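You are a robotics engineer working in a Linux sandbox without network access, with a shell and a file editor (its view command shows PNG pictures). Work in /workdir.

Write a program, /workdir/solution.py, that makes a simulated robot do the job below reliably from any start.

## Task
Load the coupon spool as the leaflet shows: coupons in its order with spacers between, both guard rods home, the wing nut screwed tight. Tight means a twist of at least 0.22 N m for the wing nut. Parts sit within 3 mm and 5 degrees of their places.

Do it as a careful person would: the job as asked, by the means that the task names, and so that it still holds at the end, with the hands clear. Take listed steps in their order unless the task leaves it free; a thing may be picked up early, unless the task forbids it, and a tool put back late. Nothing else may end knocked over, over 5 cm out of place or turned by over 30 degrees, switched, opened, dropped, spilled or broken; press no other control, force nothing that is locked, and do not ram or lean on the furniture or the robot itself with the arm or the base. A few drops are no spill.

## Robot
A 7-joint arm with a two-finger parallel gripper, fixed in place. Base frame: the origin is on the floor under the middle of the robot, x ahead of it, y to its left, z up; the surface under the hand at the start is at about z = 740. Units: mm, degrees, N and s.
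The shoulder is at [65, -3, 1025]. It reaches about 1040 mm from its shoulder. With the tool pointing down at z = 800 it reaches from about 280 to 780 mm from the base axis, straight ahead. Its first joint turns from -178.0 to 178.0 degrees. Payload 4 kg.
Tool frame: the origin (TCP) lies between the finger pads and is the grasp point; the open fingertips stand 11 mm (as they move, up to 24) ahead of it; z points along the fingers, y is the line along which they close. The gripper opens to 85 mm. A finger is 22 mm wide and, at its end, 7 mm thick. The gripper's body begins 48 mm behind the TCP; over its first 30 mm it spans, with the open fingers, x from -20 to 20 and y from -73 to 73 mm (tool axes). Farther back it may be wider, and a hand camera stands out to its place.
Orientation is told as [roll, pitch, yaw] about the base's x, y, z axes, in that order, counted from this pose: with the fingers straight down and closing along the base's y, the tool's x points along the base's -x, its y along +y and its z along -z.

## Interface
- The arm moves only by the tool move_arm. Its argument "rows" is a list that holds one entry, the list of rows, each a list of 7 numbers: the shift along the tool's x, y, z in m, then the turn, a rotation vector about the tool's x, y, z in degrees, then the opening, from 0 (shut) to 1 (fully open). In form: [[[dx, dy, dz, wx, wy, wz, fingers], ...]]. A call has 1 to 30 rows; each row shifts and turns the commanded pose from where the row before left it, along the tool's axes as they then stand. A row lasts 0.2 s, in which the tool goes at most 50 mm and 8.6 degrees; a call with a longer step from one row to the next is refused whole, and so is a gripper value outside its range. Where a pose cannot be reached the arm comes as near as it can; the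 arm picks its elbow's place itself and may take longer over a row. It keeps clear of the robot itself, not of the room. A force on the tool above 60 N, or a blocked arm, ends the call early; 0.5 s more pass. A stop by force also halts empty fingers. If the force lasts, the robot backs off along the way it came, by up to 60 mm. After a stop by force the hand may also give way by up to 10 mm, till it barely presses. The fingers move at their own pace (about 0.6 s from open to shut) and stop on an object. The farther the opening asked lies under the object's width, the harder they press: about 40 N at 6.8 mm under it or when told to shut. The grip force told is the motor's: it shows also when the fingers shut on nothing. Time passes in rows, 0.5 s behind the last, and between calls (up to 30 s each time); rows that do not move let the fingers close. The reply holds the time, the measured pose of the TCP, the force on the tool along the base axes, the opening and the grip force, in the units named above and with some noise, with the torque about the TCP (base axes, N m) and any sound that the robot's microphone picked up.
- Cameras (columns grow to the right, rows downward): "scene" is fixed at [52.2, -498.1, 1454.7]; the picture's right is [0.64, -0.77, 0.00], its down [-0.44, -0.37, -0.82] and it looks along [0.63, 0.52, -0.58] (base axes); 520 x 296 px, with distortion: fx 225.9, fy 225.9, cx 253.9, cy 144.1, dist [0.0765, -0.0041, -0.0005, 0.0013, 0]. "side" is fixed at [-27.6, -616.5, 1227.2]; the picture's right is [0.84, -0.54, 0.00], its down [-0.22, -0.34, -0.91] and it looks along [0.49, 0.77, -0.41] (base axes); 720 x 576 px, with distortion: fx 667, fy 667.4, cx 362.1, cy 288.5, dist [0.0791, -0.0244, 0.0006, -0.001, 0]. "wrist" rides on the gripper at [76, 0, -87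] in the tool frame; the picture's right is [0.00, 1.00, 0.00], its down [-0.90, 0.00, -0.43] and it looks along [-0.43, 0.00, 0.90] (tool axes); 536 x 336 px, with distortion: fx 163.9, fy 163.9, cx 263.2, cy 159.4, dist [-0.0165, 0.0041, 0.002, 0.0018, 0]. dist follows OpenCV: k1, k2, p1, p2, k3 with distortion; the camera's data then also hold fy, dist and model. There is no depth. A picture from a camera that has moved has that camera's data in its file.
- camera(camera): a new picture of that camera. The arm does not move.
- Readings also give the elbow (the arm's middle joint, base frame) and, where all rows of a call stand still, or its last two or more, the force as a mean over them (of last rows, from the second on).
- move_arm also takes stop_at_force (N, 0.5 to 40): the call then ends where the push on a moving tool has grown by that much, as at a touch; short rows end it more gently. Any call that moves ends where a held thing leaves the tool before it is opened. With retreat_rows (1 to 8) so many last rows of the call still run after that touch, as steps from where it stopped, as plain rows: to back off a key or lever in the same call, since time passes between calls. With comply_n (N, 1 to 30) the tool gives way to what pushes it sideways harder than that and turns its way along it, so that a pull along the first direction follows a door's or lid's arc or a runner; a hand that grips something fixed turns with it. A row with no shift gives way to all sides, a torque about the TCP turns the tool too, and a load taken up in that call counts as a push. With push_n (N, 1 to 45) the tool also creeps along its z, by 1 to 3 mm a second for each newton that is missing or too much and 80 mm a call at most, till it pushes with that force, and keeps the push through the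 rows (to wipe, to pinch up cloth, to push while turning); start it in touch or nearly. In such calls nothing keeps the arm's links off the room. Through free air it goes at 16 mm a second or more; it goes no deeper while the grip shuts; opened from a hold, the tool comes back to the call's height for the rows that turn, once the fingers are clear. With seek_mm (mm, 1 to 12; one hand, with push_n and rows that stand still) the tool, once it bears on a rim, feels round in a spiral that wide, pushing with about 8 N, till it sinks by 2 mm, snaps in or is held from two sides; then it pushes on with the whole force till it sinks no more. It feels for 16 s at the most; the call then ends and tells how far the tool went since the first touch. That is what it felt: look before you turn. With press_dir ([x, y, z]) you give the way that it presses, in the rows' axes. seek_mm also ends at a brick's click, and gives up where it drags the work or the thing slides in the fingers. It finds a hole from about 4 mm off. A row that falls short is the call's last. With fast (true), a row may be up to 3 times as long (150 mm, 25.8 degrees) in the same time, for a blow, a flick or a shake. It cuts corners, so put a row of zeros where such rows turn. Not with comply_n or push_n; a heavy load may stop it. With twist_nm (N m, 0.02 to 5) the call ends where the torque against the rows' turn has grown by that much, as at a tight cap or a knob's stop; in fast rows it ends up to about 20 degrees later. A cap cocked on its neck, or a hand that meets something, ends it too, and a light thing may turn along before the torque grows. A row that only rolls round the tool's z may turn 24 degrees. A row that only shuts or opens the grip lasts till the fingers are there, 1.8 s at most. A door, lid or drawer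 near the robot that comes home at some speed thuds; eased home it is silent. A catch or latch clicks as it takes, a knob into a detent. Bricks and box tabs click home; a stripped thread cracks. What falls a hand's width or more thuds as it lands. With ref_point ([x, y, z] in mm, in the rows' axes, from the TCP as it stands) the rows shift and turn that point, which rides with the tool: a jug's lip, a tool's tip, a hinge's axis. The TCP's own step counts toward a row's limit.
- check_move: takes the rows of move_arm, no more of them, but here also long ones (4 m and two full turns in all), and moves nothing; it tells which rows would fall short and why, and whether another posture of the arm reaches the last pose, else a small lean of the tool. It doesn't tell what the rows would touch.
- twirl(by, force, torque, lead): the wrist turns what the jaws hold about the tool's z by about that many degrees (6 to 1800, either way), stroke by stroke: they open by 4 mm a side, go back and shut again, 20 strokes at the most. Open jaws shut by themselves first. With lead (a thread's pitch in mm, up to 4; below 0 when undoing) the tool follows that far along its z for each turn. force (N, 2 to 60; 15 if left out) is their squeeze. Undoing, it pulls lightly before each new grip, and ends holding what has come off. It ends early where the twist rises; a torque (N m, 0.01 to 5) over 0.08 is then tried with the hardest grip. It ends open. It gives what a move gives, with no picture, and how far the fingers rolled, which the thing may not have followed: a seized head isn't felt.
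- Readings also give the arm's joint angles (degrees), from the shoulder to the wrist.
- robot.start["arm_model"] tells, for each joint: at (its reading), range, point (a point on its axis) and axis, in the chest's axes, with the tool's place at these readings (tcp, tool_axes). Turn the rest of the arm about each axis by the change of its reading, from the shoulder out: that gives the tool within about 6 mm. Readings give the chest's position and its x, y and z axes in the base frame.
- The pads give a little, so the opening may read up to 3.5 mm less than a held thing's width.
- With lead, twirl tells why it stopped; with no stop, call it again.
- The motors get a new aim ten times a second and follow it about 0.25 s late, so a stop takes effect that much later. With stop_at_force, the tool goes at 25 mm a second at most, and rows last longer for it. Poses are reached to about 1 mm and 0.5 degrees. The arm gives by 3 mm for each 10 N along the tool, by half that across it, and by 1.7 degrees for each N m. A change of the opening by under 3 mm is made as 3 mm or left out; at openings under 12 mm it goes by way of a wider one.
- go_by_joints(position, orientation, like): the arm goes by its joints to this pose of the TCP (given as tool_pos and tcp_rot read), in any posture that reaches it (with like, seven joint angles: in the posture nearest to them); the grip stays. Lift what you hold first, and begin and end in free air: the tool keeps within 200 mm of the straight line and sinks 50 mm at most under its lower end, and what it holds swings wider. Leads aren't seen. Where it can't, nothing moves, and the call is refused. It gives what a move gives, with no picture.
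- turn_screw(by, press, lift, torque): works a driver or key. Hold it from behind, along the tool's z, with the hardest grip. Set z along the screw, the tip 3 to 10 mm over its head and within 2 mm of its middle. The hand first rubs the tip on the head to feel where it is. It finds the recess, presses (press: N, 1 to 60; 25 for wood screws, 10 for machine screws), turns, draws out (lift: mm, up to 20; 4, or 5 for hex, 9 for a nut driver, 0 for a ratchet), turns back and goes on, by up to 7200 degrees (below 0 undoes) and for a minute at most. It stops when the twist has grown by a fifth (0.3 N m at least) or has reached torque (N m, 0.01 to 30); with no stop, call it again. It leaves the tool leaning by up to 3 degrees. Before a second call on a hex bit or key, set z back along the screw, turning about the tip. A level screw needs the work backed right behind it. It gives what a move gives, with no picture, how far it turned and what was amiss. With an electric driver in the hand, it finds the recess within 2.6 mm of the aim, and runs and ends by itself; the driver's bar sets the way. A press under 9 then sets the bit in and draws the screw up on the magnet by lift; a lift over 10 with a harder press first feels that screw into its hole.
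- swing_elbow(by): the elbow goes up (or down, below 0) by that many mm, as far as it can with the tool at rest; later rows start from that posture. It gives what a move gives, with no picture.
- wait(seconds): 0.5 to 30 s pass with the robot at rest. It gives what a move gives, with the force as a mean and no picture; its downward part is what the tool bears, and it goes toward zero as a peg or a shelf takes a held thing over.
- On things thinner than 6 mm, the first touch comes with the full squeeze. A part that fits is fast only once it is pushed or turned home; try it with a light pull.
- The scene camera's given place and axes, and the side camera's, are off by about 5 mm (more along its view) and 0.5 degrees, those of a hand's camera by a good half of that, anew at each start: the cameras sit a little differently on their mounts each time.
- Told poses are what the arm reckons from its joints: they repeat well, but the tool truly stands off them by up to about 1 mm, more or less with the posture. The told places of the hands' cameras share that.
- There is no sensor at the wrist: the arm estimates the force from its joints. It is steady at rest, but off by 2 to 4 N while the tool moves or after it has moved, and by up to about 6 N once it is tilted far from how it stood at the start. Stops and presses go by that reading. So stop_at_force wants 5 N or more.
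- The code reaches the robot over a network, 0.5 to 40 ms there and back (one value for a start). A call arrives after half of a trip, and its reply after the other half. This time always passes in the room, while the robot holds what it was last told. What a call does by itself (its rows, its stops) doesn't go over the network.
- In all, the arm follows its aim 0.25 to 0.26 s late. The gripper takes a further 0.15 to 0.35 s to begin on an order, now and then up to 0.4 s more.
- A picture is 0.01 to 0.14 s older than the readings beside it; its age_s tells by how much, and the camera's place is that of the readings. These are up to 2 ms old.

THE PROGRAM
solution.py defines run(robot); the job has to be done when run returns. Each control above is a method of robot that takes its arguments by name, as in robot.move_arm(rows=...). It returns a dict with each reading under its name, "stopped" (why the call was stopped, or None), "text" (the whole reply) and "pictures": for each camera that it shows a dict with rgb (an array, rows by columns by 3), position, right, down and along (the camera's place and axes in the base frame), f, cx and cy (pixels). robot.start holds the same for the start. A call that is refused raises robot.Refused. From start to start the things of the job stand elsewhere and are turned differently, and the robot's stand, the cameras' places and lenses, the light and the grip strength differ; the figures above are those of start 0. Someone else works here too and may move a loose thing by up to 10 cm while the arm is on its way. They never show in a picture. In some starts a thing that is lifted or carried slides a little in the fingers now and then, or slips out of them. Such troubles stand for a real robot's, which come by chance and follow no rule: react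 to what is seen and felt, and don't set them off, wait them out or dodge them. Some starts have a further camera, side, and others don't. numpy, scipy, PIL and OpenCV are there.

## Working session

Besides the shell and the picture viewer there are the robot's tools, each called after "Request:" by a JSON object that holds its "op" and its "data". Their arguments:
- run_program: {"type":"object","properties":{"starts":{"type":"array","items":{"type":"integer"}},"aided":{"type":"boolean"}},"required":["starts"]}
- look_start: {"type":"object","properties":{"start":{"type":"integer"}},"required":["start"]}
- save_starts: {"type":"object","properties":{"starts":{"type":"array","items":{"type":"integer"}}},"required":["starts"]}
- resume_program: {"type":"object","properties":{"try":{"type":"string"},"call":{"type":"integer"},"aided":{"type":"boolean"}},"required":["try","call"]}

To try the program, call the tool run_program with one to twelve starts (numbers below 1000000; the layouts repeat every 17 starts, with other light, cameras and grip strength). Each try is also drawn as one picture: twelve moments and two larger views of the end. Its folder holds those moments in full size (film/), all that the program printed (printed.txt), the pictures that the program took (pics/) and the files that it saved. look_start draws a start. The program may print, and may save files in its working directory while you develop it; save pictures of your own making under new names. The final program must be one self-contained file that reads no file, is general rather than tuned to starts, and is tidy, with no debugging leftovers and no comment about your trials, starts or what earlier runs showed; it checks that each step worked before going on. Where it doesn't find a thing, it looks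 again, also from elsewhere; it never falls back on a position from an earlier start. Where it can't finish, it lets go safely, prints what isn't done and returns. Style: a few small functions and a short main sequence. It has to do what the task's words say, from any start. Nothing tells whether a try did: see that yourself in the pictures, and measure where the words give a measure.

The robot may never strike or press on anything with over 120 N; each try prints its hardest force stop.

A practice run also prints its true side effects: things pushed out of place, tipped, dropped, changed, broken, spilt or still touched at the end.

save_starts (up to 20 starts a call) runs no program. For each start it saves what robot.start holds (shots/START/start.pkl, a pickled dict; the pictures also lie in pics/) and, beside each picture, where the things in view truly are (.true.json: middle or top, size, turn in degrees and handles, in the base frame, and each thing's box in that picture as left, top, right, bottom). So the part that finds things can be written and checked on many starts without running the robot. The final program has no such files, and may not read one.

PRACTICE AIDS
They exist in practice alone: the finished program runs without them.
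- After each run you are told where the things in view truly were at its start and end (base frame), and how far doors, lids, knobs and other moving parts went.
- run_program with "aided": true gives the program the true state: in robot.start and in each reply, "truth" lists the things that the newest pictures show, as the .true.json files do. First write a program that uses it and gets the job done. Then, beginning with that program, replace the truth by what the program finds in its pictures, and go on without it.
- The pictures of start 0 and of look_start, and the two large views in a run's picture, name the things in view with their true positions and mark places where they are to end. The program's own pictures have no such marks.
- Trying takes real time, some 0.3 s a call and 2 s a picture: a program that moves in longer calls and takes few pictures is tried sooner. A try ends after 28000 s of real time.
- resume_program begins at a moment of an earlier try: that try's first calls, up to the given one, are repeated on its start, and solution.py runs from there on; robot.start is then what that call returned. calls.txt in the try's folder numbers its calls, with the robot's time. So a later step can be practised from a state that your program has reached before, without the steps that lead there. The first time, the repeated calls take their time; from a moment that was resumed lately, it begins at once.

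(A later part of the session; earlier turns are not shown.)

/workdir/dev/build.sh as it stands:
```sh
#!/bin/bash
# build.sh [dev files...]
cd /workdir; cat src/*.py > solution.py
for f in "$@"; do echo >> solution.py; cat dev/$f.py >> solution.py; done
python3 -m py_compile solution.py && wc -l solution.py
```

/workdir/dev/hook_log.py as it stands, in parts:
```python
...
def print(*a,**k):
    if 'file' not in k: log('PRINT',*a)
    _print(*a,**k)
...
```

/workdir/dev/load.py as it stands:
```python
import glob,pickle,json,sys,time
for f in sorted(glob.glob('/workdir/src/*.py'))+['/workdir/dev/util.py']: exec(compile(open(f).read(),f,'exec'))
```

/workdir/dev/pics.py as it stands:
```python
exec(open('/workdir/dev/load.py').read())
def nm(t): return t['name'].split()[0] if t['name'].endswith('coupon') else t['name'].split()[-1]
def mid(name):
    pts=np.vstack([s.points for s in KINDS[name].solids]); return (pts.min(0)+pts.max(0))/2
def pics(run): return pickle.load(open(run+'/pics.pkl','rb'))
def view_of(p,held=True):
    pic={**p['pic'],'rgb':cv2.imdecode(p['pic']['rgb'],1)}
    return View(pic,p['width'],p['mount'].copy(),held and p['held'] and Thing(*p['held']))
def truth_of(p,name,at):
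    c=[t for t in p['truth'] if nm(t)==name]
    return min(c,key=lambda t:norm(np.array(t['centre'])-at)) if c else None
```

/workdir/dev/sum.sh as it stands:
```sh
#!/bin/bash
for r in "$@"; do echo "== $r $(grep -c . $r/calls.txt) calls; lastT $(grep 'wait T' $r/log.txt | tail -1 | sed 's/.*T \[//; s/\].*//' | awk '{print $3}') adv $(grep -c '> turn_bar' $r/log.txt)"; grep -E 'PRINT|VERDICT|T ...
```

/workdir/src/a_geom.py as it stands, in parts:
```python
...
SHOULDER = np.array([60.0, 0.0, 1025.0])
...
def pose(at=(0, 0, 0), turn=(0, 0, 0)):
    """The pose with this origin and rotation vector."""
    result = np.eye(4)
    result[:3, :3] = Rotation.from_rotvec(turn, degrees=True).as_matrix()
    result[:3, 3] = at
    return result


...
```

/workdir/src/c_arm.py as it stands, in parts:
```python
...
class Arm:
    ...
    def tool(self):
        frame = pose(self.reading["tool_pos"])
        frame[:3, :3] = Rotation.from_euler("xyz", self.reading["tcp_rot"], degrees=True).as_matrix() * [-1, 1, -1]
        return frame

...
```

View /workdir/runs/042_start126/film.png

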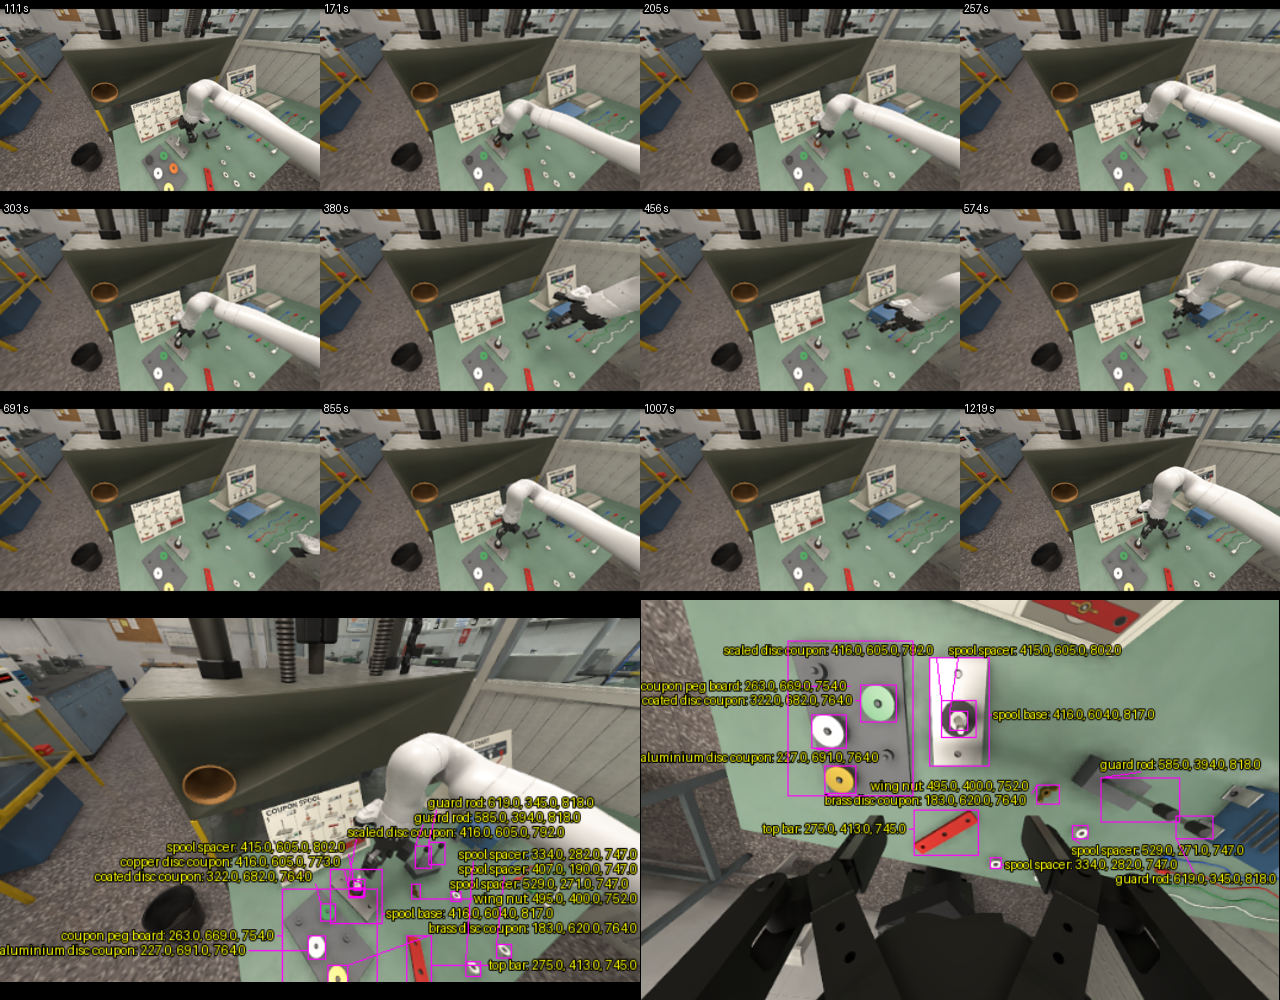

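Request:
{"op": "resume_program", "data": {"try": "040_start126", "call": 60, "aided": true}}

```text
start 126: the program ran to its end; ended at 1017 s after 642 calls; force stops 0; side effects: none; picture: runs/043_start126/film.png
truly, at the start (base frame, mm): spool base middle [405.0, 550.0, 817.0], turned 60.0 degrees; copper disc coupon middle [278.0, 611.0, 764.0], turned 149.0 degrees; spool spacer middle [354.0, 325.0, 747.0], turned -152.0 degrees; scaled disc coupon middle [270.0, 763.0, 764.0], turned 149.0 degrees; spool spacer middle [529.0, 271.0, 747.0], turned 135.0 degrees; brass disc coupon middle [183.0, 620.0, 764.0], turned 149.0 degrees; spool spacer middle [407.0, 190.0, 747.0], turned 116.0 degrees; coated disc coupon middle [322.0, 682.0, 764.0], turned 149.0 degrees; spool spacer middle [334.0, 282.0, 747.0], turned 152.0 degrees; aluminium disc coupon middle [227.0, 691.0, 764.0], turned 149.0 degrees; spool spacer middle [419.0, 323.0, 747.0], turned 136.0 degrees; top bar middle [275.0, 413.0, 745.0], turned 6.0 degrees; guard rod middle [585.0, 394.0, 818.0], turned 125.0 degrees; guard rod middle [619.0, 345.0, 818.0], turned 125.0 degrees; wing nut middle [495.0, 400.0, 752.0], turned 15.0 degrees
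truly, at the end (base frame, mm): spool base middle [425.0, 604.0, 817.0], turned 55.0 degrees; copper disc coupon middle [425.0, 604.0, 773.0], turned 128.0 degrees; spool spacer middle [425.0, 603.0, 802.0], turned -139.0 degrees; scaled disc coupon middle [425.0, 604.0, 792.0], turned 125.0 degrees; spool spacer middle [425.0, 605.0, 839.0], turned 157.0 degrees; brass disc coupon middle [425.0, 604.0, 811.0], turned 125.0 degrees; spool spacer middle [425.0, 604.0, 858.0], turned 168.0 degrees; coated disc coupon middle [424.0, 604.0, 830.0], turned 126.0 degrees; spool spacer middle [426.0, 604.0, 820.0], turned 128.0 degrees; aluminium disc coupon middle [425.0, 604.0, 849.0], turned 96.0 degrees; spool spacer middle [425.0, 605.0, 783.0], turned 144.0 degrees; top bar middle [425.0, 604.0, 870.0], turned 54.0 degrees; guard rod middle [390.0, 555.0, 819.0], turned 143.0 degrees; guard rod middle [460.0, 653.0, 819.0], turned -173.0 degrees; wing nut middle [425.0, 604.0, 887.0], turned -67.0 degrees; coupon peg board middle [263.0, 669.0, 754.0], turned -31.0 degrees
Trouble with the aluminium: the aluminium would not go on
```

```bash
cd /workdir && dev/sum.sh runs/043_start126; grep -n -B42 -A3 'would not go on' runs/043_start126/log.txt | cut -c1-200 | tail -60; sed -n '/> tighten/,$p' runs/043_start126/log.txt | grep -E 'mv|wait' | sed -n '1,24p;/wait/p' | cut -c1-170 | (head -26; echo; tail -12)
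```

```text
== runs/043_start126 702 calls; lastT 0.53 adv 1
[233] PRINT Trouble with the aluminium: the aluminium would not go on
[702] VERDICT cop773 spa783 sca792 spa802 bra811 spa820 coa830 spa839 alu849 spa858 bar870y-1 nut887 rod819/0.6 rod819/0.6 base [425.0, 604.0, 817.0] 55.0
266-[209] > let_go
267-[210]     mv 1  [422.2, 605.9, 862.1] [0.2, 6.1, -120.9] F [2.8, 1.8, 1.1] T 0.06 w 34.8 0.0 j [56, 61, -11, 41, 10, 72, -4] t 350.1 
268-[211]     mv 4  [422.1, 606.0, 892.4] [0.2, 6.1, -120.8] F [1.3, 0.3, 1.5] T -0.06 w 34.8 0.0 j [56, 60, -11, 38, 10, 77, -4] t 351.4 
269-[211] > confirm spacer
270-[212]     mv 6  [408.1, 582.4, 940.1] [0.0, 0.0, -120.9] F [3.4, 1.1, -0.5] T 0.03 w 85.2 0.1 j [57, 60, -11, 27, 9, 93, -3] t 353.2 
271-[213]   q base 0.88 at [423.17 607.   739.99] tilt 0.0 yaw -120.5 err [ 0.17 -1.    6.74] true tilt 0 yaw 59.0 
272-[213]   q spacer 0.95 at [423.16 607.58 832.49] tilt 0.0 yaw -120.2 err [ 0.16 -0.42 -0.5 ] true tilt 0 yaw 164.0 
273-[213] < confirm True
274-[213] > fit_part aluminium False
275-[213] > pick aluminium
276-[213] > plan_grip aluminium
277-[213] < plan_grip (48, array([0. , 0. , 2.5]), 345, 8, 16, 0)
278-[214]     mv 10  [226.1, 689.0, 937.6] [-0.1, 7.9, -104.7] F [2.9, 1.6, 0.7] T -0.06 w 85.2 0.1 j [73, 58, -13, 35, 11, 80, -5] t 357.3 
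279-[215]   q aluminium 1.00 at [227.3  691.54 762.  ] tilt 0.0 yaw 0.3 err [0.3  0.54 0.51] true tilt 0 yaw 149.0 
280-[215]   q base 0.81 at [422.97 608.04 739.99] tilt 0.0 yaw -120.6 err [-0.03  0.04  6.74] true tilt 0 yaw 59.0 
281-[216]     mv 5  [227.0, 689.7, 810.5] [-0.1, 7.9, -104.7] F [2.5, -0.1, 0.0] T 0.0 w 64.4 0.1 j [72, 63, -14, 47, 14, 63, -7] t 359.0 
282-[217]   q aluminium 0.84 at [227.47 691.09 762.  ] tilt 0.0 yaw -0.0 err [0.47 0.09 0.51] true tilt 0 yaw 149.0 
283-[218]     mv 2  [227.2, 688.8, 807.0] [-0.1, 7.9, -104.7] F [0.7, 0.3, -0.2] T 0.15 w 64.0 0.1 j [72, 63, -14, 48, 14, 62, -7] t 360.0 
284-[219]     mv 7 {'stop_at_force': 7} [226.3, 689.3, 778.7] [-0.1, 7.9, -105.2] F [3.1, 0.3, -0.9] T 0.09 w 64.0 0.1 j [72, 65, -13, 49, 14, 59, -8] t 361.9 
285-[220]     mv 1  [226.3, 689.4, 778.9] [-0.1, 7.9, -105.2] F [3.0, 0.3, -0.7] T 0.09 w 50.0 20.2 j [72, 65, -13, 49, 14, 59, -8] t 363.2 
286-[221]     mv 7  [227.2, 689.4, 824.0] [-0.1, 7.9, -105.2] F [1.3, 0.7, -0.5] T 0.01 w 50.0 20.0 j [72, 62, -14, 47, 14, 64, -8] t 365.1 
287-[221] > line_up (0, 0)
288-[222]     mv 11  [371.3, 605.7, 948.6] [-0.2, 7.9, -120.8] F [2.5, 0.1, 1.1] T 0.08 w 50.0 20.5 j [59, 52, -12, 45, 10, 76, -8] t 367.9 
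289-[223]   q base 0.87 at [423.28 607.59 739.99] tilt 0.0 yaw -120.5 err [ 0.27 -0.41  6.74] true tilt 0 yaw 59.0 
290-[223]   q aluminium 0.81 at [371.88 606.59 930.94] tilt 3.2 yaw -15.6 err [-0.18 -1.54 -0.55] true tilt 0 yaw 133.0 HELD
291-[223]   q aluminium 0.79 at [372.1  606.96 932.06] tilt 5.3 yaw -15.7 err [-0.01 -1.24  0.56] true tilt 0 yaw 133.0 HELD
292-[224]     mv 3  [423.1, 608.5, 934.4] [0.0, 5.0, -120.6] F [2.8, 0.1, 2.1] T -0.04 w 50.0 19.8 j [57, 62, -11, 26, 10, 88, -2] t 369.4 
293-[225]     mv 3  [423.5, 608.4, 920.6] [0.0, 5.0, -120.6] F [2.4, -0.6, 0.7] T 0.05 w 50.0 20.1 j [57, 61, -11, 29, 10, 85, -3] t 370.5 
294-[226]   q base 0.91 at [423.15 607.35 739.99] tilt 0.0 yaw -120.6 err [ 0.15 -0.66  6.74] true tilt 0 yaw 59.0 
295-[227]     mv 2  [423.2, 607.8, 917.2] [0.0, 5.0, -120.6] F [2.0, 1.3, 0.5] T 0.11 w 50.0 19.9 j [56, 61, -11, 30, 10, 84, -3] t 371.6 
296-[227] < line_up 105
297-[227] > lower 105
298-[228]     mv 12 {'stop_at_force': 8} [423.2, 606.9, 876.4] [0.1, 4.7, -120.6] F [1.2, -3.5, 1.5] T -0.01 w 50.0 19.5 j [56, 62, -11, 36, 10, 78, -3] t 374.5 STOP stopped in row 11: the force on th
299-[229]     mv 5  [423.5, 608.3, 917.2] [0.0, 4.8, -120.6] F [2.4, 0.6, -1.0] T 0.08 w 50.0 19.9 j [57, 62, -11, 29, 10, 85, -2] t 376.0 
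300-[229] < lower False
301-[229] > line_up (1.3, 0)
302-[229] > put_back
303-[230]     mv 12  [228.0, 691.1, 823.9] [-0.1, 4.6, -105.0] F [1.8, -0.7, 0.9] T 0.11 w 50.0 19.9 j [73, 65, -12, 38, 11, 72, -5] t 379.1 
304-[231]     mv 10 {'stop_at_force': 7} [227.6, 691.0, 779.1] [-0.1, 4.6, -105.0] F [0.9, 2.1, 1.5] T 0.06 w 50.0 19.3 j [73, 68, -11, 41, 11, 67, -6] t 381.6 
305-[231] > let_go
306-[232]     mv 1  [227.3, 691.8, 778.7] [-0.1, 4.6, -105.0] F [2.6, 1.6, 0.0] T 0.11 w 60.4 0.0 j [73, 68, -11, 41, 11, 68, -6] t 382.7 
307-[233]     mv 4  [227.9, 691.4, 808.6] [-0.1, 4.6, -105.0] F [2.3, 0.8, 0.5] T 0.07 w 60.4 0.1 j [73, 66, -11, 39, 11, 71, -6] t 384.0 
308:[233] PRINT Trouble with the aluminium: the aluminium would not go on
309-[233] > survey 1
310-[234]     mv 17  [69.9, 306.0, 1060.1] [0.2, 19.7, -92.0] F [1.5, 1.1, -1.0] T 0.06 w 85.2 0.0 j [64, -14, -18, 118, -8, 56, 10] t 388.1 
311-[236]     mv 10  [264.6, 227.9, 1060.6] [0.0, 20.1, -132.2] F [1.0, 0.1, 1.5] T 0.08 w 85.2 0.1 j [44, -14, -3, 119, -1, 55, 1] t 390.6 
[381]     mv 5  [408.0, 582.6, 939.8] [0.2, 0.1, -120.8] F [1.7, 0.3, 0.6] T 0.07 w 85.2 0.0 j [60, 60, 4, 28, -3, 92, 1] t 636.9 
[383]     mv 5  [422.5, 606.0, 939.4] [0.4, 3.6, -118.4] F [2.3, 1.4, 0.1] T -0.03 w 54.0 0.1 j [60, 62, 4, 22, -3, 92, 3] t 638.9 
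[384]     mv 7 {'stop_at_force': 7} [421.8, 606.0, 909.9] [0.4, 3.6, -118.4] F [2.5, 1.7, 1.4] T 0.03 w 54.0 0.1 j [60, 62, 4, 28, -3, 86, 3] t 640.8 
[386]     mv 3  [422.9, 607.0, 909.8] [0.1, 3.8, -119.6] F [1.8, 0.6, 0.1] T 0.05 w 54.0 0.1 j [60, 62, 4, 28, -3, 86, 2] t 642.4 
[387]     mv 1  [423.4, 606.6, 909.8] [0.2, 3.8, -119.7] F [3.0, 0.2, 0.0] T 0.0 w 17.6 16.8 j [60, 62, 4, 28, -3, 86, 2] t 643.7 
[388]     mv 3  [423.2, 606.4, 910.0] [-0.7, 3.8, -135.0] F [3.9, 3.0, 1.0] T 0.0 w 17.6 16.9 j [60, 62, 6, 29, -5, 86, -12] t 644.8 
[389]     mv 3  [423.3, 606.2, 909.9] [-1.7, 3.4, -150.0] F [5.4, 0.5, 0.7] T 0.1 w 18.0 16.2 j [61, 62, 8, 29, -7, 86, -27] t 645.9 
[390]     mv 3  [423.2, 606.1, 909.8] [-2.4, 3.1, -164.6] F [3.8, 0.2, 2.3] T 0.21 w 18.0 16.8 j [61, 62, 10, 29, -8, 86, -41] t 647.0 
[391]     mv 3  [423.3, 606.0, 909.8] [-3.0, 2.1, -180.0] F [3.1, -1.4, -0.5] T 0.09 w 18.0 16.7 j [62, 62, 11, 28, -10, 86, -56] t 648.1 
[392]     mv 3  [423.3, 605.9, 909.8] [-3.3, 1.2, 164.9] F [2.9, -1.1, 0.3] T 0.05 w 18.0 16.7 j [62, 62, 13, 28, -12, 87, -71] t 649.2 
[393]     mv 3  [423.2, 605.9, 909.9] [-3.5, 0.1, 150.0] F [2.7, -1.6, 0.8] T 0.01 w 18.0 17.0 j [62, 62, 15, 28, -13, 87, -85] t 650.4 
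[394]     mv 3  [423.0, 605.8, 909.8] [-3.6, -0.7, 135.4] F [3.9, -2.6, 0.5] T 0.05 w 18.0 17.4 j [63, 62, 17, 29, -15, 86, -99] t 651.5 
[395]     mv 1  [422.7, 606.8, 910.8] [-3.7, -0.8, 135.3] F [1.0, 0.6, -0.6] T 0.15 w 54.0 0.0 j [63, 62, 17, 28, -15, 87, -100] t 652.8 
[397]     mv 25  [422.1, 607.1, 909.6] [3.6, 0.9, -43.3] F [1.4, 1.7, -1.2] T -0.03 w 54.0 0.0 j [58, 62, -6, 28, 5, 86, 76] t 659.2 
[398]     mv 1  [421.7, 607.0, 909.5] [3.6, 0.9, -43.3] F [1.7, 1.3, 0.2] T -0.08 w 18.0 17.6 j [58, 62, -6, 28, 5, 86, 76] t 660.3 
[399]     mv 3  [422.0, 607.3, 909.5] [3.2, 1.7, -58.1] F [2.1, 2.1, 0.7] T -0.1 w 18.0 17.6 j [58, 63, -4, 28, 3, 86, 62] t 661.4 
[400]     mv 3  [422.4, 607.5, 909.5] [2.6, 2.3, -73.1] F [3.5, 2.8, 0.5] T -0.04 w 18.0 17.3 j [59, 63, -2, 27, 2, 87, 47] t 662.5 
[401]     mv 3  [423.1, 607.7, 909.6] [2.0, 3.1, -88.2] F [4.1, 3.2, 0.3] T -0.02 w 17.6 17.2 j [59, 63, 0, 27, 0, 86, 33] t 663.6 
[402]     mv 3  [423.4, 607.5, 909.6] [1.2, 3.7, -103.4] F [4.0, 2.6, 1.3] T 0.01 w 17.6 17.7 j [60, 62, 2, 28, -2, 86, 18] t 664.7 
[403]     mv 3  [423.6, 607.4, 909.7] [0.3, 3.9, -118.4] F [3.5, 2.8, 1.1] T 0.14 w 17.6 17.1 j [60, 62, 4, 28, -4, 86, 4] t 665.8 
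[404]     mv 3  [423.8, 607.1, 909.6] [-0.6, 3.9, -133.4] F [5.1, 1.4, 1.3] T 0.05 w 17.6 17.1 j [60, 62, 6, 28, -5, 86, -11] t 666.9 
[405]     mv 3  [424.1, 606.7, 909.2] [-1.6, 3.7, -148.2] F [5.3, 1.8, 0.9] T -0.01 w 18.0 17.5 j [61, 62, 8, 29, -7, 85, -25] t 668.0 
[406]     mv 3  [424.2, 606.4, 909.2] [-2.3, 3.1, -163.4] F [5.6, 2.2, 1.3] T -0.04 w 18.0 17.8 j [61, 62, 10, 29, -8, 86, -40] t 669.1 
[407]     mv 3  [424.2, 606.1, 909.3] [-2.9, 2.1, -178.2] F [4.9, 0.0, 1.8] T 0.07 w 18.0 17.7 j [61, 62, 12, 28, -10, 87, -54] t 670.2 
[539]     wait T [-0.55, 0.37, 0.15] F [4.3, 2.6, 0.7]
[542]     wait T [-0.16, 0.55, -0.03] F [5.1, 1.8, 0.5]
```

```bash
cd /workdir && sed -n '/> tighten/,$p' runs/043_start126/log.txt | grep -E 'mv|wait|q base' | tail -28 | cut -c1-150; cat > dev/hook_lean.py <<'E'
_mn=measure_nut
def measure_nut(cell,nut):
    global in_reach
    keep=in_reach
    def far(tool):
        d=(tool[:3,3]-SHOULDER)*[1,1,0]; return pose(-62*d/norm(d))@tool
    in_reach=far
    try: return _mn(cell,nut)
    finally: in_reach=keep
E
dev/build.sh hook_log hook_lean
```

```text
[674]   q base 0.93 at [422.58 608.   739.98] tilt 0.0 yaw -120.6 err [-0.42  0.02  6.73] true tilt 0 yaw 59.0 
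[675]     mv 3  [422.4, 606.3, 902.7] [-3.0, -0.4, 140.2] F [2.9, 4.0, 1.2] T 0.41 w 18.4 19.8 j [63, 63, 17, 28, -15, 87, -95] t 989.4 
[676]     wait T [-0.39, 0.3, 0.33] F [3.0, 4.1, 1.3]
[677]   q base 0.89 at [422.63 607.95 739.98] tilt 0.0 yaw -120.6 err [-0.37 -0.04  6.73] true tilt 0 yaw 59.0 
[678]     mv 1  [422.3, 606.1, 902.5] [-3.0, -0.4, 139.6] F [0.8, 0.8, 0.5] T -0.04 w 54.4 0.1 j [63, 63, 17, 28, -15, 87, -95] t 992.0 
[679]   q base 0.91 at [422.51 607.94 739.98] tilt 0.0 yaw -120.7 err [-0.49 -0.04  6.73] true tilt 0 yaw 59.0 
[680]     mv 29  [421.7, 607.4, 903.3] [3.1, -1.0, -10.1] F [1.3, 1.5, 0.0] T -0.1 w 54.4 0.1 j [56, 64, -12, 27, 11, 86, 108] t 998.8 
[681]     mv 1  [421.7, 606.5, 902.9] [2.9, -1.0, -10.2] F [0.8, -0.6, 1.3] T -0.04 w 18.0 16.6 j [57, 64, -12, 27, 11, 86, 108] t 1000.1 
[682]     mv 3  [422.2, 606.5, 902.7] [3.1, -0.4, -25.1] F [2.0, -1.3, 0.9] T 0.02 w 18.0 16.6 j [57, 64, -10, 27, 9, 87, 93] t 1001.3 
[683]     wait T [-0.17, 0.55, 0.01] F [2.2, -1.5, 0.9]
[684]   q base 0.88 at [423.73 607.23 739.98] tilt 0.0 yaw -120.7 err [ 0.73 -0.76  6.73] true tilt 0 yaw 59.0 
[685]     mv 3  [421.2, 607.0, 902.7] [3.1, 0.2, -39.5] F [1.5, -1.3, 0.8] T 0.28 w 18.8 18.5 j [58, 63, -8, 27, 8, 86, 79] t 1003.8 
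[686]     wait T [-0.1, 0.6, 0.29] F [1.3, -1.0, 0.5]
[687]   q base 0.90 at [423.82 606.94 739.98] tilt 0.0 yaw -120.6 err [ 0.82 -1.05  6.73] true tilt 0 yaw 59.0 
[688]     mv 3  [421.8, 606.8, 902.6] [3.1, 1.0, -54.1] F [3.2, 2.1, 0.4] T 0.5 w 18.8 18.2 j [58, 63, -6, 28, 6, 86, 65] t 1006.2 
[689]     wait T [-0.28, 0.44, 0.4] F [3.4, 2.5, 0.2]
[690]   q base 0.90 at [423.78 606.99 739.98] tilt 0.0 yaw -120.7 err [ 0.78 -0.99  6.73] true tilt 0 yaw 59.0 
[691]     mv 3  [422.1, 607.0, 902.6] [2.4, 1.6, -69.3] F [4.6, 4.0, 0.8] T 0.58 w 18.8 18.4 j [58, 64, -4, 26, 4, 87, 50] t 1008.7 
[692]     wait T [-0.25, 0.59, 0.49] F [4.7, 3.9, 0.8]
[693]   q base 0.89 at [423.6  606.77 739.98] tilt 0.0 yaw -120.7 err [ 0.6  -1.21  6.73] true tilt 0 yaw 59.0 
[694]     mv 3  [422.5, 607.1, 902.8] [2.0, 2.1, -84.2] F [2.5, 5.5, -0.1] T 0.57 w 18.8 18.7 j [59, 64, -2, 26, 3, 87, 36] t 1011.1 
[695]     wait T [-0.5, 0.27, 0.51] F [2.4, 5.2, 0.0]
[696]   q base 0.91 at [423.74 606.95 739.98] tilt 0.0 yaw -120.9 err [ 0.74 -1.03  6.73] true tilt 0 yaw 59.0 
[697]     mv 3  [425.0, 603.6, 902.6] [1.3, 2.6, -99.1] F [4.9, 0.1, 1.0] T 0.66 w 19.2 18.4 j [59, 63, -1, 27, 1, 87, 22] t 1013.5 
[698]     wait T [-0.55, 0.51, 0.53] F [4.7, 0.2, 0.8]
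[699]   q base 0.89 at [425.54 603.52 739.98] tilt 0.0 yaw -124.9 err [ 0.54 -0.47  6.73] true tilt 0 yaw 55.0 
[700]     mv 1  [421.6, 606.5, 902.6] [1.1, 3.0, -99.9] F [1.0, 0.6, 0.5] T 0.08 w 54.0 0.0 j [59, 63, -1, 28, 1, 86, 21] t 1015.9 
[701]     mv 5  [403.8, 576.1, 1006.4] [1.1, 3.1, -99.9] F [1.8, 2.4, -0.1] T 0.05 w 54.0 0.2 j [59, 54, -1, 28, 1, 95, 21] t 1017.4 
1532 solution.py
```

Request:
{"op": "run_program", "data": {"starts": [129,131,133,135], "aided": true}}

```text
start 129: the program ran to its end; ended at 839 s after 624 calls; force stops 0; side effects: none; picture: runs/044_start129/film.png
truly, at the start (base frame, mm): spool base middle [417.0, 342.0, 817.0], turned 28.0 degrees; copper disc coupon middle [195.0, 380.0, 764.0], turned 132.0 degrees; spool spacer middle [381.0, 118.0, 747.0], turned 124.0 degrees; scaled disc coupon middle [231.0, 528.0, 764.0], turned 132.0 degrees; spool spacer middle [451.0, 116.0, 747.0], turned 145.0 degrees; brass disc coupon middle [106.0, 415.0, 764.0], turned 132.0 degrees; spool spacer middle [418.0, 74.0, 747.0], turned 136.0 degrees; coated disc coupon middle [257.0, 436.0, 764.0], turned 132.0 degrees; spool spacer middle [497.0, 219.0, 747.0], turned -62.0 degrees; aluminium disc coupon middle [169.0, 472.0, 764.0], turned 132.0 degrees; spool spacer middle [516.0, 177.0, 747.0], turned -128.0 degrees; top bar middle [302.0, 205.0, 745.0], turned 81.0 degrees; guard rod middle [643.0, 221.0, 818.0], turned 98.0 degrees; guard rod middle [651.0, 161.0, 818.0], turned 98.0 degrees; wing nut middle [479.0, 274.0, 752.0], turned 37.0 degrees; coupon peg board middle [197.0, 440.0, 754.0], turned -48.0 degrees
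truly, at the end (base frame, mm): spool base middle [422.0, 339.0, 817.0], turned 20.0 degrees; copper disc coupon middle [422.0, 340.0, 773.0], turned 100.0 degrees; spool spacer middle [421.0, 339.0, 820.0], turned 152.0 degrees; scaled disc coupon middle [422.0, 340.0, 792.0], turned 97.0 degrees; spool spacer middle [421.0, 340.0, 839.0], turned 163.0 degrees; brass disc coupon middle [422.0, 339.0, 811.0], turned 73.0 degrees; spool spacer middle [422.0, 340.0, 858.0], turned 153.0 degrees; coated disc coupon middle [421.0, 340.0, 830.0], turned 102.0 degrees; spool spacer middle [421.0, 339.0, 783.0], turned -107.0 degrees; aluminium disc coupon middle [421.0, 340.0, 849.0], turned 92.0 degrees; spool spacer middle [422.0, 340.0, 802.0], turned -114.0 degrees; top bar middle [422.0, 340.0, 870.0], turned 19.0 degrees; guard rod middle [479.0, 360.0, 819.0], turned 108.0 degrees; guard rod middle [366.0, 320.0, 819.0], turned 111.0 degrees; wing nut middle [422.0, 339.0, 887.0], turned -19.0 degrees; leaflet middle [480.0, 605.0, 873.0], turned -38.0 degrees
The spool is loaded and its nut is tight.

start 131: the program ran to its end; ended at 887 s after 649 calls; force stops 0; side effects: none; picture: runs/044_start131/film.png
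truly, at the start (base frame, mm): spool base middle [501.0, 475.0, 817.0], turned 30.0 degrees; copper disc coupon middle [259.0, 564.0, 764.0], turned 120.0 degrees; spool spacer middle [522.0, 353.0, 747.0], turned -21.0 degrees; scaled disc coupon middle [324.0, 702.0, 764.0], turned 120.0 degrees; spool spacer middle [475.0, 201.0, 747.0], turned 157.0 degrees; brass disc coupon middle [179.0, 617.0, 764.0], turned 120.0 degrees; spool spacer middle [636.0, 204.0, 747.0], turned 149.0 degrees; coated disc coupon middle [331.0, 606.0, 764.0], turned 120.0 degrees; spool spacer middle [457.0, 248.0, 747.0], turned 156.0 degrees; aluminium disc coupon middle [252.0, 659.0, 764.0], turned 120.0 degrees; spool spacer middle [549.0, 234.0, 747.0], turned 154.0 degrees; top bar middle [339.0, 349.0, 745.0], turned 139.0 degrees; guard rod middle [643.0, 356.0, 818.0], turned 109.0 degrees; guard rod middle [662.0, 299.0, 818.0], turned 109.0 degrees; wing nut middle [540.0, 296.0, 752.0], turned 27.0 degrees; coupon peg board middle [273.0, 622.0, 754.0], turned -60.0 degrees
truly, at the end (base frame, mm): spool base middle [503.0, 470.0, 817.0], turned 23.0 degrees; copper disc coupon middle [503.0, 470.0, 773.0], turned 83.0 degrees; spool spacer middle [503.0, 470.0, 783.0], turned -37.0 degrees; scaled disc coupon middle [503.0, 470.0, 792.0], turned 81.0 degrees; spool spacer middle [502.0, 469.0, 839.0], turned 158.0 degrees; brass disc coupon middle [503.0, 470.0, 811.0], turned 78.0 degrees; spool spacer middle [503.0, 469.0, 858.0], turned 151.0 degrees; coated disc coupon middle [502.0, 470.0, 830.0], turned 93.0 degrees; spool spacer middle [502.0, 470.0, 801.0], turned 121.0 degrees; aluminium disc coupon middle [502.0, 469.0, 849.0], turned 78.0 degrees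; spool spacer middle [503.0, 470.0, 820.0], turned 153.0 degrees; top bar middle [503.0, 470.0, 870.0], turned 22.0 degrees; guard rod middle [559.0, 493.0, 819.0], turned 120.0 degrees; guard rod middle [448.0, 447.0, 819.0], turned 116.0 degrees; wing nut middle [503.0, 470.0, 887.0], turned -101.0 degrees; leaflet middle [571.0, 723.0, 873.0], turned -46.0 degrees
The spool is loaded and its nut is tight.

start 133: the program ran to its end; ended at 1500 s after 983 calls; force stops 0; side effects: none; picture: runs/044_start133/film.png
truly, at the start (base frame, mm): spool base middle [420.0, 415.0, 817.0], turned 119.0 degrees; copper disc coupon middle [259.0, 515.0, 764.0], turned 143.0 degrees; spool spacer middle [379.0, 243.0, 747.0], turned 103.0 degrees; scaled disc coupon middle [267.0, 668.0, 764.0], turned 143.0 degrees; spool spacer middle [378.0, 175.0, 747.0], turned -54.0 degrees; brass disc coupon middle [165.0, 534.0, 764.0], turned 143.0 degrees; spool spacer middle [602.0, 103.0, 747.0], turned 126.0 degrees; coated disc coupon middle [310.0, 582.0, 764.0], turned 143.0 degrees; spool spacer middle [419.0, 191.0, 747.0], turned -133.0 degrees; aluminium disc coupon middle [216.0, 601.0, 764.0], turned 143.0 degrees; spool spacer middle [623.0, 175.0, 747.0], turned 150.0 degrees; top bar middle [154.0, 378.0, 745.0], turned 141.0 degrees; guard rod middle [684.0, 319.0, 818.0], turned 115.0 degrees; guard rod middle [710.0, 264.0, 818.0], turned 115.0 degrees; wing nut middle [560.0, 230.0, 749.0], turned -173.0 degrees; rod holder middle [695.0, 292.0, 760.0], turned -65.0 degrees
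truly, at the end (base frame, mm): spool base middle [427.0, 413.0, 817.0], turned 115.0 degrees; copper disc coupon middle [427.0, 413.0, 773.0], turned 123.0 degrees; spool spacer middle [426.0, 413.0, 783.0], turned 106.0 degrees; scaled disc coupon middle [427.0, 413.0, 792.0], turned 94.0 degrees; spool spacer middle [427.0, 413.0, 820.0], turned -54.0 degrees; brass disc coupon middle [427.0, 413.0, 811.0], turned 99.0 degrees; spool spacer middle [427.0, 413.0, 858.0], turned 161.0 degrees; coated disc coupon middle [427.0, 413.0, 830.0], turned 122.0 degrees; spool spacer middle [427.0, 413.0, 802.0], turned -123.0 degrees; aluminium disc coupon middle [427.0, 413.0, 849.0], turned 104.0 degrees; spool spacer middle [427.0, 413.0, 839.0], turned 177.0 degrees; top bar middle [427.0, 412.0, 870.0], turned 114.0 degrees; guard rod middle [458.0, 362.0, 830.0], turned 159.0 degrees; guard rod middle [410.0, 469.0, 830.0], turned 160.0 degrees; wing nut middle [427.0, 413.0, 887.0], turned 110.0 degrees; leaflet middle [694.0, 527.0, 873.0], turned -46.0 degrees
Trouble with the copper: the part slipped out of the fingers
Trouble with the nut: the part slipped out of the fingers
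Trouble with the nut: the nut was not gripped squarely
Trouble with the nut: the part slipped out of the fingers
Trouble with the nut: the nut was not gripped squarely
Trouble with the nut: the nut was not gripped squarely
The spool is loaded and its nut is tight.

start 135: the program ran to its end; ended at 855 s after 627 calls; force stops 0; side effects: none; picture: runs/044_start135/film.png
truly, at the start (base frame, mm): spool base middle [447.0, 522.0, 817.0], turned -70.0 degrees; copper disc coupon middle [229.0, 570.0, 764.0], turned 139.0 degrees; spool spacer middle [427.0, 308.0, 747.0], turned 164.0 degrees; scaled disc coupon middle [246.0, 721.0, 764.0], turned 139.0 degrees; spool spacer middle [418.0, 186.0, 747.0], turned 146.0 degrees; brass disc coupon middle [136.0, 594.0, 764.0], turned 139.0 degrees; spool spacer middle [589.0, 134.0, 747.0], turned 143.0 degrees; coated disc coupon middle [283.0, 633.0, 764.0], turned 139.0 degrees; spool spacer middle [328.0, 249.0, 747.0], turned 138.0 degrees; aluminium disc coupon middle [191.0, 658.0, 764.0], turned 139.0 degrees; spool spacer middle [481.0, 336.0, 747.0], turned 128.0 degrees; top bar middle [341.0, 397.0, 745.0], turned -156.0 degrees; guard rod middle [597.0, 306.0, 818.0], turned 164.0 degrees; guard rod middle [654.0, 289.0, 818.0], turned 164.0 degrees; wing nut middle [578.0, 419.0, 752.0], turned 36.0 degrees; rod holder middle [624.0, 297.0, 760.0], turned -16.0 degrees
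truly, at the end (base frame, mm): spool base middle [448.0, 520.0, 817.0], turned -78.0 degrees; copper disc coupon middle [448.0, 520.0, 773.0], turned 93.0 degrees; spool spacer middle [448.0, 519.0, 801.0], turned 161.0 degrees; scaled disc coupon middle [449.0, 520.0, 792.0], turned 106.0 degrees; spool spacer middle [448.0, 520.0, 839.0], turned 156.0 degrees; brass disc coupon middle [448.0, 520.0, 811.0], turned 89.0 degrees; spool spacer middle [448.0, 519.0, 858.0], turned 165.0 degrees; coated disc coupon middle [449.0, 520.0, 830.0], turned 101.0 degrees; spool spacer middle [448.0, 519.0, 820.0], turned 129.0 degrees; aluminium disc coupon middle [448.0, 519.0, 849.0], turned 102.0 degrees; spool spacer middle [449.0, 520.0, 783.0], turned 128.0 degrees; top bar middle [449.0, 520.0, 870.0], turned -80.0 degrees; guard rod middle [461.0, 461.0, 819.0], turned 174.0 degrees; guard rod middle [437.0, 579.0, 819.0], turned -168.0 degrees; wing nut middle [448.0, 520.0, 887.0], turned -99.0 degrees; leaflet middle [644.0, 648.0, 873.0], turned -37.0 degrees
The spool is loaded and its nut is tight.
```

```bash
cd /workdir; dev/sum.sh runs/044_*; cat > dev/track.py <<'E'
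exec(open('dev/pics.py').read())
run=sys.argv[1]; last=None
for p in pics(run):
    T=p['truth'] or []
    row=[(nm(t),[round(x) for x in t['centre']],round(t['tilt']),round(t['yaw'])) for t in T if nm(t) in sys.argv[2:]]
    key=[(r[0],np.array(r[1])//2,r[2]//2) for r in row]
    if str(key)!=last and p['call']>=int(os.environ.get('FROM',0)): print(p['call'],*[f'{r[0]}{r[1]}t{r[2]}y{r[3]}' for r in row])
    last=str(key)
E
sed -i '1i import os' dev/track.py; FROM=280 python3 dev/track.py runs/044_start133 base bar rod nut | cut -c1-220 | head -90
```

```text
== runs/044_start129 624 calls; lastT 0.8 adv 2
[622] PRINT The spool is loaded and its nut is tight.
[624] VERDICT cop773 spa783 sca792 spa802 bra811 spa820 coa830 spa839 alu849 spa858 bar870y-1 nut887 rod819/0.8 rod819/1.6 base [422.0, 339.0, 817.0] 20.0
== runs/044_start131 649 calls; lastT 1.12 adv 4
[647] PRINT The spool is loaded and its nut is tight.
[649] VERDICT cop773 spa783 sca792 spa801 bra811 spa820 coa830 spa839 alu849 spa858 bar870y-1 nut887 rod819/0.9 rod819/0.5 base [503.0, 470.0, 817.0] 23.0
== runs/044_start133 983 calls; lastT 0.44 adv 5
[37] PRINT Trouble with the copper: the part slipped out of the fingers
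[326] PRINT Trouble with the nut: the part slipped out of the fingers
[397] PRINT Trouble with the nut: the nut was not gripped squarely
[468] PRINT Trouble with the nut: the part slipped out of the fingers
[510] PRINT Trouble with the nut: the nut was not gripped squarely
[552] PRINT Trouble with the nut: the nut was not gripped squarely
[981] PRINT The spool is loaded and its nut is tight.
[983] VERDICT cop773 spa783 sca792 spa802 bra811 spa820 coa830 spa839 alu849 spa858 bar870y-1 nut887 rod830/6.6t11 rod830/8.5t10 base [427.0, 413.0, 817.0] 115.0
== runs/044_start135 627 calls; lastT 1.02 adv 2
[625] PRINT The spool is loaded and its nut is tight.
[627] VERDICT cop773 spa783 sca792 spa801 bra811 spa820 coa830 spa839 alu849 spa858 bar870y-2 nut887 rod819/0.6 rod819/1.5 base [448.0, 520.0, 817.0] -78.0
280 base[420, 415, 817]t0y119 bar[421, 415, 871]t0y119 rod[684, 319, 818]t1y115 rod[710, 264, 818]t1y115 nut[560, 230, 749]t90y-173
290 base[420, 415, 817]t0y119 bar[421, 415, 871]t0y119 rod[400, 362, 999]t2y131 rod[710, 264, 818]t1y115 nut[560, 230, 749]t90y-173
293 base[420, 415, 817]t0y119 bar[421, 415, 871]t0y119 rod[452, 363, 958]t0y131 rod[710, 264, 818]t1y115 nut[560, 230, 749]t90y-173
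299 base[420, 415, 817]t0y119 bar[421, 415, 871]t1y120 rod[451, 363, 819]t1y130 rod[710, 264, 818]t1y115 nut[560, 230, 749]t90y-173
309 base[420, 415, 817]t0y119 bar[421, 415, 871]t1y120 rod[451, 363, 819]t1y130 rod[338, 466, 999]t1y150 nut[560, 230, 749]t90y-173
312 base[420, 415, 817]t0y119 bar[421, 415, 871]t1y120 rod[451, 363, 819]t1y130 rod[391, 468, 958]t1y150 nut[560, 230, 749]t90y-173
318 base[420, 415, 817]t0y119 bar[421, 416, 871]t0y119 rod[450, 363, 820]t0y130 rod[391, 468, 820]t0y154 nut[560, 230, 749]t90y-173
329 base[420, 415, 817]t0y119 bar[421, 416, 871]t0y119 rod[450, 363, 820]t0y130 rod[391, 468, 820]t0y154 nut[559, 257, 748]t119y-173
375 base[420, 415, 817]t0y119 bar[421, 416, 871]t0y119 rod[450, 363, 820]t0y130 rod[391, 468, 820]t0y154 nut[447, 183, 748]t119y120
389 base[420, 415, 817]t0y119 bar[421, 416, 871]t0y119 rod[450, 363, 820]t0y130 rod[391, 468, 820]t0y154 nut[449, 185, 748]t119y120
399 base[420, 415, 817]t0y119 bar[421, 416, 871]t0y119 rod[450, 363, 820]t0y130 rod[391, 468, 820]t0y154 nut[447, 188, 748]t119y123
445 base[420, 415, 817]t0y119 bar[421, 416, 871]t0y119 rod[450, 363, 820]t0y130 rod[391, 468, 820]t0y154 nut[509, 180, 748]t119y89
459 base[420, 415, 817]t0y119 bar[421, 416, 871]t0y119 rod[450, 363, 820]t0y130 rod[391, 468, 820]t0y154 nut[446, 185, 748]t119y135
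471 base[420, 415, 817]t0y119 bar[421, 416, 871]t0y119 rod[450, 363, 820]t0y130 rod[391, 468, 820]t0y154 nut[442, 186, 748]t119y142
512 base[420, 415, 817]t0y119 bar[421, 416, 871]t0y119 rod[450, 363, 820]t0y130 rod[391, 468, 820]t0y154 nut[440, 187, 748]t119y145
554 base[420, 415, 817]t0y119 bar[421, 416, 871]t0y119 rod[450, 363, 820]t0y130 rod[391, 468, 820]t0y154 nut[437, 188, 748]t119y154
593 base[420, 415, 817]t0y119 bar[420, 415, 871]t0y121 rod[451, 363, 821]t0y131 rod[390, 467, 820]t1y136 nut[437, 188, 748]t119y154
605 base[420, 415, 817]t0y119 bar[421, 415, 871]t0y58 rod[389, 364, 820]t0y61 rod[453, 466, 820]t0y91 nut[559, 195, 752]t0y-177
613 base[420, 415, 817]t0y119 bar[421, 415, 871]t0y58 rod[389, 364, 820]t0y61 rod[453, 466, 820]t0y91 nut[393, 458, 937]t0y-136
616 base[420, 415, 817]t0y119 bar[421, 415, 871]t0y58 rod[389, 364, 820]t0y61 rod[453, 466, 820]t0y91 nut[419, 415, 914]t1y-136
622 base[420, 415, 817]t0y119 bar[421, 415, 871]t0y58 rod[389, 364, 820]t0y61 rod[453, 466, 820]t0y91 nut[420, 415, 895]t0y-136
635 base[420, 413, 817]t0y121 bar[419, 413, 873]t13y133 rod[467, 376, 829]t12y170 rod[396, 465, 825]t24y158 nut[420, 413, 895]t0y-135
653 base[420, 413, 817]t0y121 bar[419, 413, 873]t10y125 rod[463, 373, 828]t17y170 rod[400, 468, 827]t20y156 nut[420, 413, 895]t0y121
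685 base[420, 413, 817]t0y121 bar[419, 413, 872]t9y123 rod[462, 372, 828]t18y169 rod[402, 468, 827]t19y154 nut[420, 413, 893]t0y129
702 base[420, 413, 817]t0y121 bar[419, 412, 872]t9y121 rod[462, 371, 827]t19y168 rod[403, 469, 827]t19y154 nut[420, 413, 893]t0y-57
718 base[420, 413, 817]t0y121 bar[419, 412, 872]t9y121 rod[462, 371, 827]t19y168 rod[403, 469, 828]t19y153 nut[420, 413, 892]t0y126
734 base[420, 413, 817]t0y121 bar[419, 412, 872]t9y121 rod[462, 371, 827]t20y167 rod[403, 469, 828]t18y152 nut[420, 413, 892]t0y-52
750 base[420, 413, 817]t0y121 bar[419, 412, 872]t9y121 rod[462, 372, 827]t20y166 rod[403, 469, 828]t18y152 nut[420, 413, 891]t0y130
766 base[420, 413, 817]t0y121 bar[420, 412, 872]t8y120 rod[461, 371, 827]t20y164 rod[404, 469, 828]t18y151 nut[420, 413, 890]t0y-46
782 base[420, 413, 817]t0y121 bar[420, 413, 872]t6y120 rod[461, 371, 828]t18y164 rod[404, 469, 828]t18y150 nut[420, 413, 890]t0y139
797 base[420, 413, 817]t0y121 bar[421, 413, 871]t4y119 rod[460, 369, 828]t17y164 rod[404, 470, 828]t17y150 nut[420, 413, 889]t0y-14
800 base[420, 413, 817]t0y121 bar[421, 413, 871]t4y119 rod[459, 369, 828]t17y164 rod[404, 470, 828]t17y149 nut[420, 413, 889]t0y-30
809 base[420, 413, 817]t0y121 bar[420, 413, 871]t4y123 rod[462, 370, 829]t15y164 rod[399, 468, 828]t16y155 nut[420, 413, 889]t0y-30
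814 base[420, 413, 817]t0y121 bar[421, 413, 871]t4y122 rod[461, 370, 829]t15y165 rod[400, 468, 829]t15y154 nut[420, 413, 889]t0y-45
823 base[420, 413, 817]t0y121 bar[421, 413, 871]t4y121 rod[460, 369, 829]t15y165 rod[400, 468, 829]t15y153 nut[420, 413, 889]t0y-87
826 base[420, 413, 817]t0y121 bar[421, 413, 871]t3y121 rod[460, 369, 829]t15y165 rod[400, 468, 829]t15y153 nut[420, 413, 889]t0y-100
841 base[420, 413, 817]t0y121 bar[421, 413, 871]t3y121 rod[459, 369, 829]t15y165 rod[401, 469, 829]t14y152 nut[420, 413, 889]t0y-173
869 base[420, 413, 817]t0y121 bar[421, 413, 871]t2y119 rod[458, 367, 829]t14y164 rod[401, 469, 829]t13y153 nut[420, 413, 888]t0y68
872 base[420, 413, 817]t0y121 bar[421, 413, 871]t1y119 rod[457, 367, 829]t13y164 rod[401, 469, 829]t13y153 nut[420, 413, 888]t0y54
887 base[420, 413, 817]t0y121 bar[421, 413, 871]t1y123 rod[459, 368, 830]t11y164 rod[397, 467, 829]t12y159 nut[420, 413, 888]t0y25
892 base[420, 413, 817]t0y121 bar[421, 413, 871]t1y122 rod[459, 368, 830]t11y164 rod[397, 467, 830]t12y159 nut[420, 413, 888]t0y11
895 base[420, 413, 817]t0y121 bar[421, 413, 871]t1y121 rod[458, 368, 830]t11y165 rod[398, 467, 830]t12y159 nut[420, 413, 888]t0y-3
898 base[420, 413, 817]t0y121 bar[421, 413, 871]t1y121 rod[458, 368, 830]t12y165 rod[398, 467, 830]t11y160 nut[420, 413, 888]t0y-18
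901 base[420, 413, 817]t0y121 bar[421, 413, 871]t0y121 rod[458, 367, 830]t12y165 rod[398, 468, 830]t11y160 nut[420, 413, 888]t0y-34
904 base[420, 413, 817]t0y121 bar[421, 413, 871]t0y121 rod[458, 367, 830]t11y165 rod[398, 468, 830]t11y161 nut[420, 413, 888]t0y-49
906 base[420, 413, 817]t0y121 bar[420, 413, 871]t1y120 rod[457, 367, 830]t12y165 rod[397, 467, 830]t11y162 nut[420, 413, 888]t0y-49
911 base[420, 413, 817]t0y121 bar[421, 413, 871]t0y120 rod[457, 367, 830]t11y165 rod[398, 467, 830]t11y164 nut[420, 413, 888]t0y-63
914 base[420, 413, 817]t0y121 bar[421, 413, 871]t0y120 rod[457, 367, 830]t11y165 rod[398, 468, 830]t11y164 nut[420, 413, 888]t0y-77
932 base[420, 413, 817]t0y121 bar[421, 413, 871]t0y123 rod[458, 367, 830]t9y164 rod[396, 467, 830]t11y166 nut[420, 413, 888]t0y-101
937 base[420, 413, 817]t0y121 bar[421, 413, 871]t0y123 rod[458, 367, 830]t10y164 rod[396, 467, 830]t11y166 nut[420, 413, 888]t0y-111
949 base[420, 413, 817]t0y121 bar[421, 413, 870]t0y122 rod[458, 367, 830]t10y164 rod[396, 467, 830]t11y166 nut[420, 413, 887]t0y-145
963 base[420, 413, 817]t0y121 bar[421, 413, 870]t0y121 rod[457, 367, 830]t11y164 rod[397, 467, 830]t10y166 nut[420, 413, 887]t0y154
977 base[422, 413, 817]t0y119 bar[423, 413, 870]t0y118 rod[458, 365, 830]t11y163 rod[401, 468, 830]t10y164 nut[422, 413, 887]t0y123
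980 base[425, 412, 818]t1y115 bar[425, 411, 871]t1y114 rod[457, 362, 831]t12y159 rod[408, 468, 831]t11y160 nut[424, 411, 888]t1y111
983 base[427, 413, 817]t0y115 bar[427, 412, 870]t0y114 rod[458, 362, 830]t11y159 rod[410, 469, 830]t10y160 nut[427, 413, 887]t0y110
```

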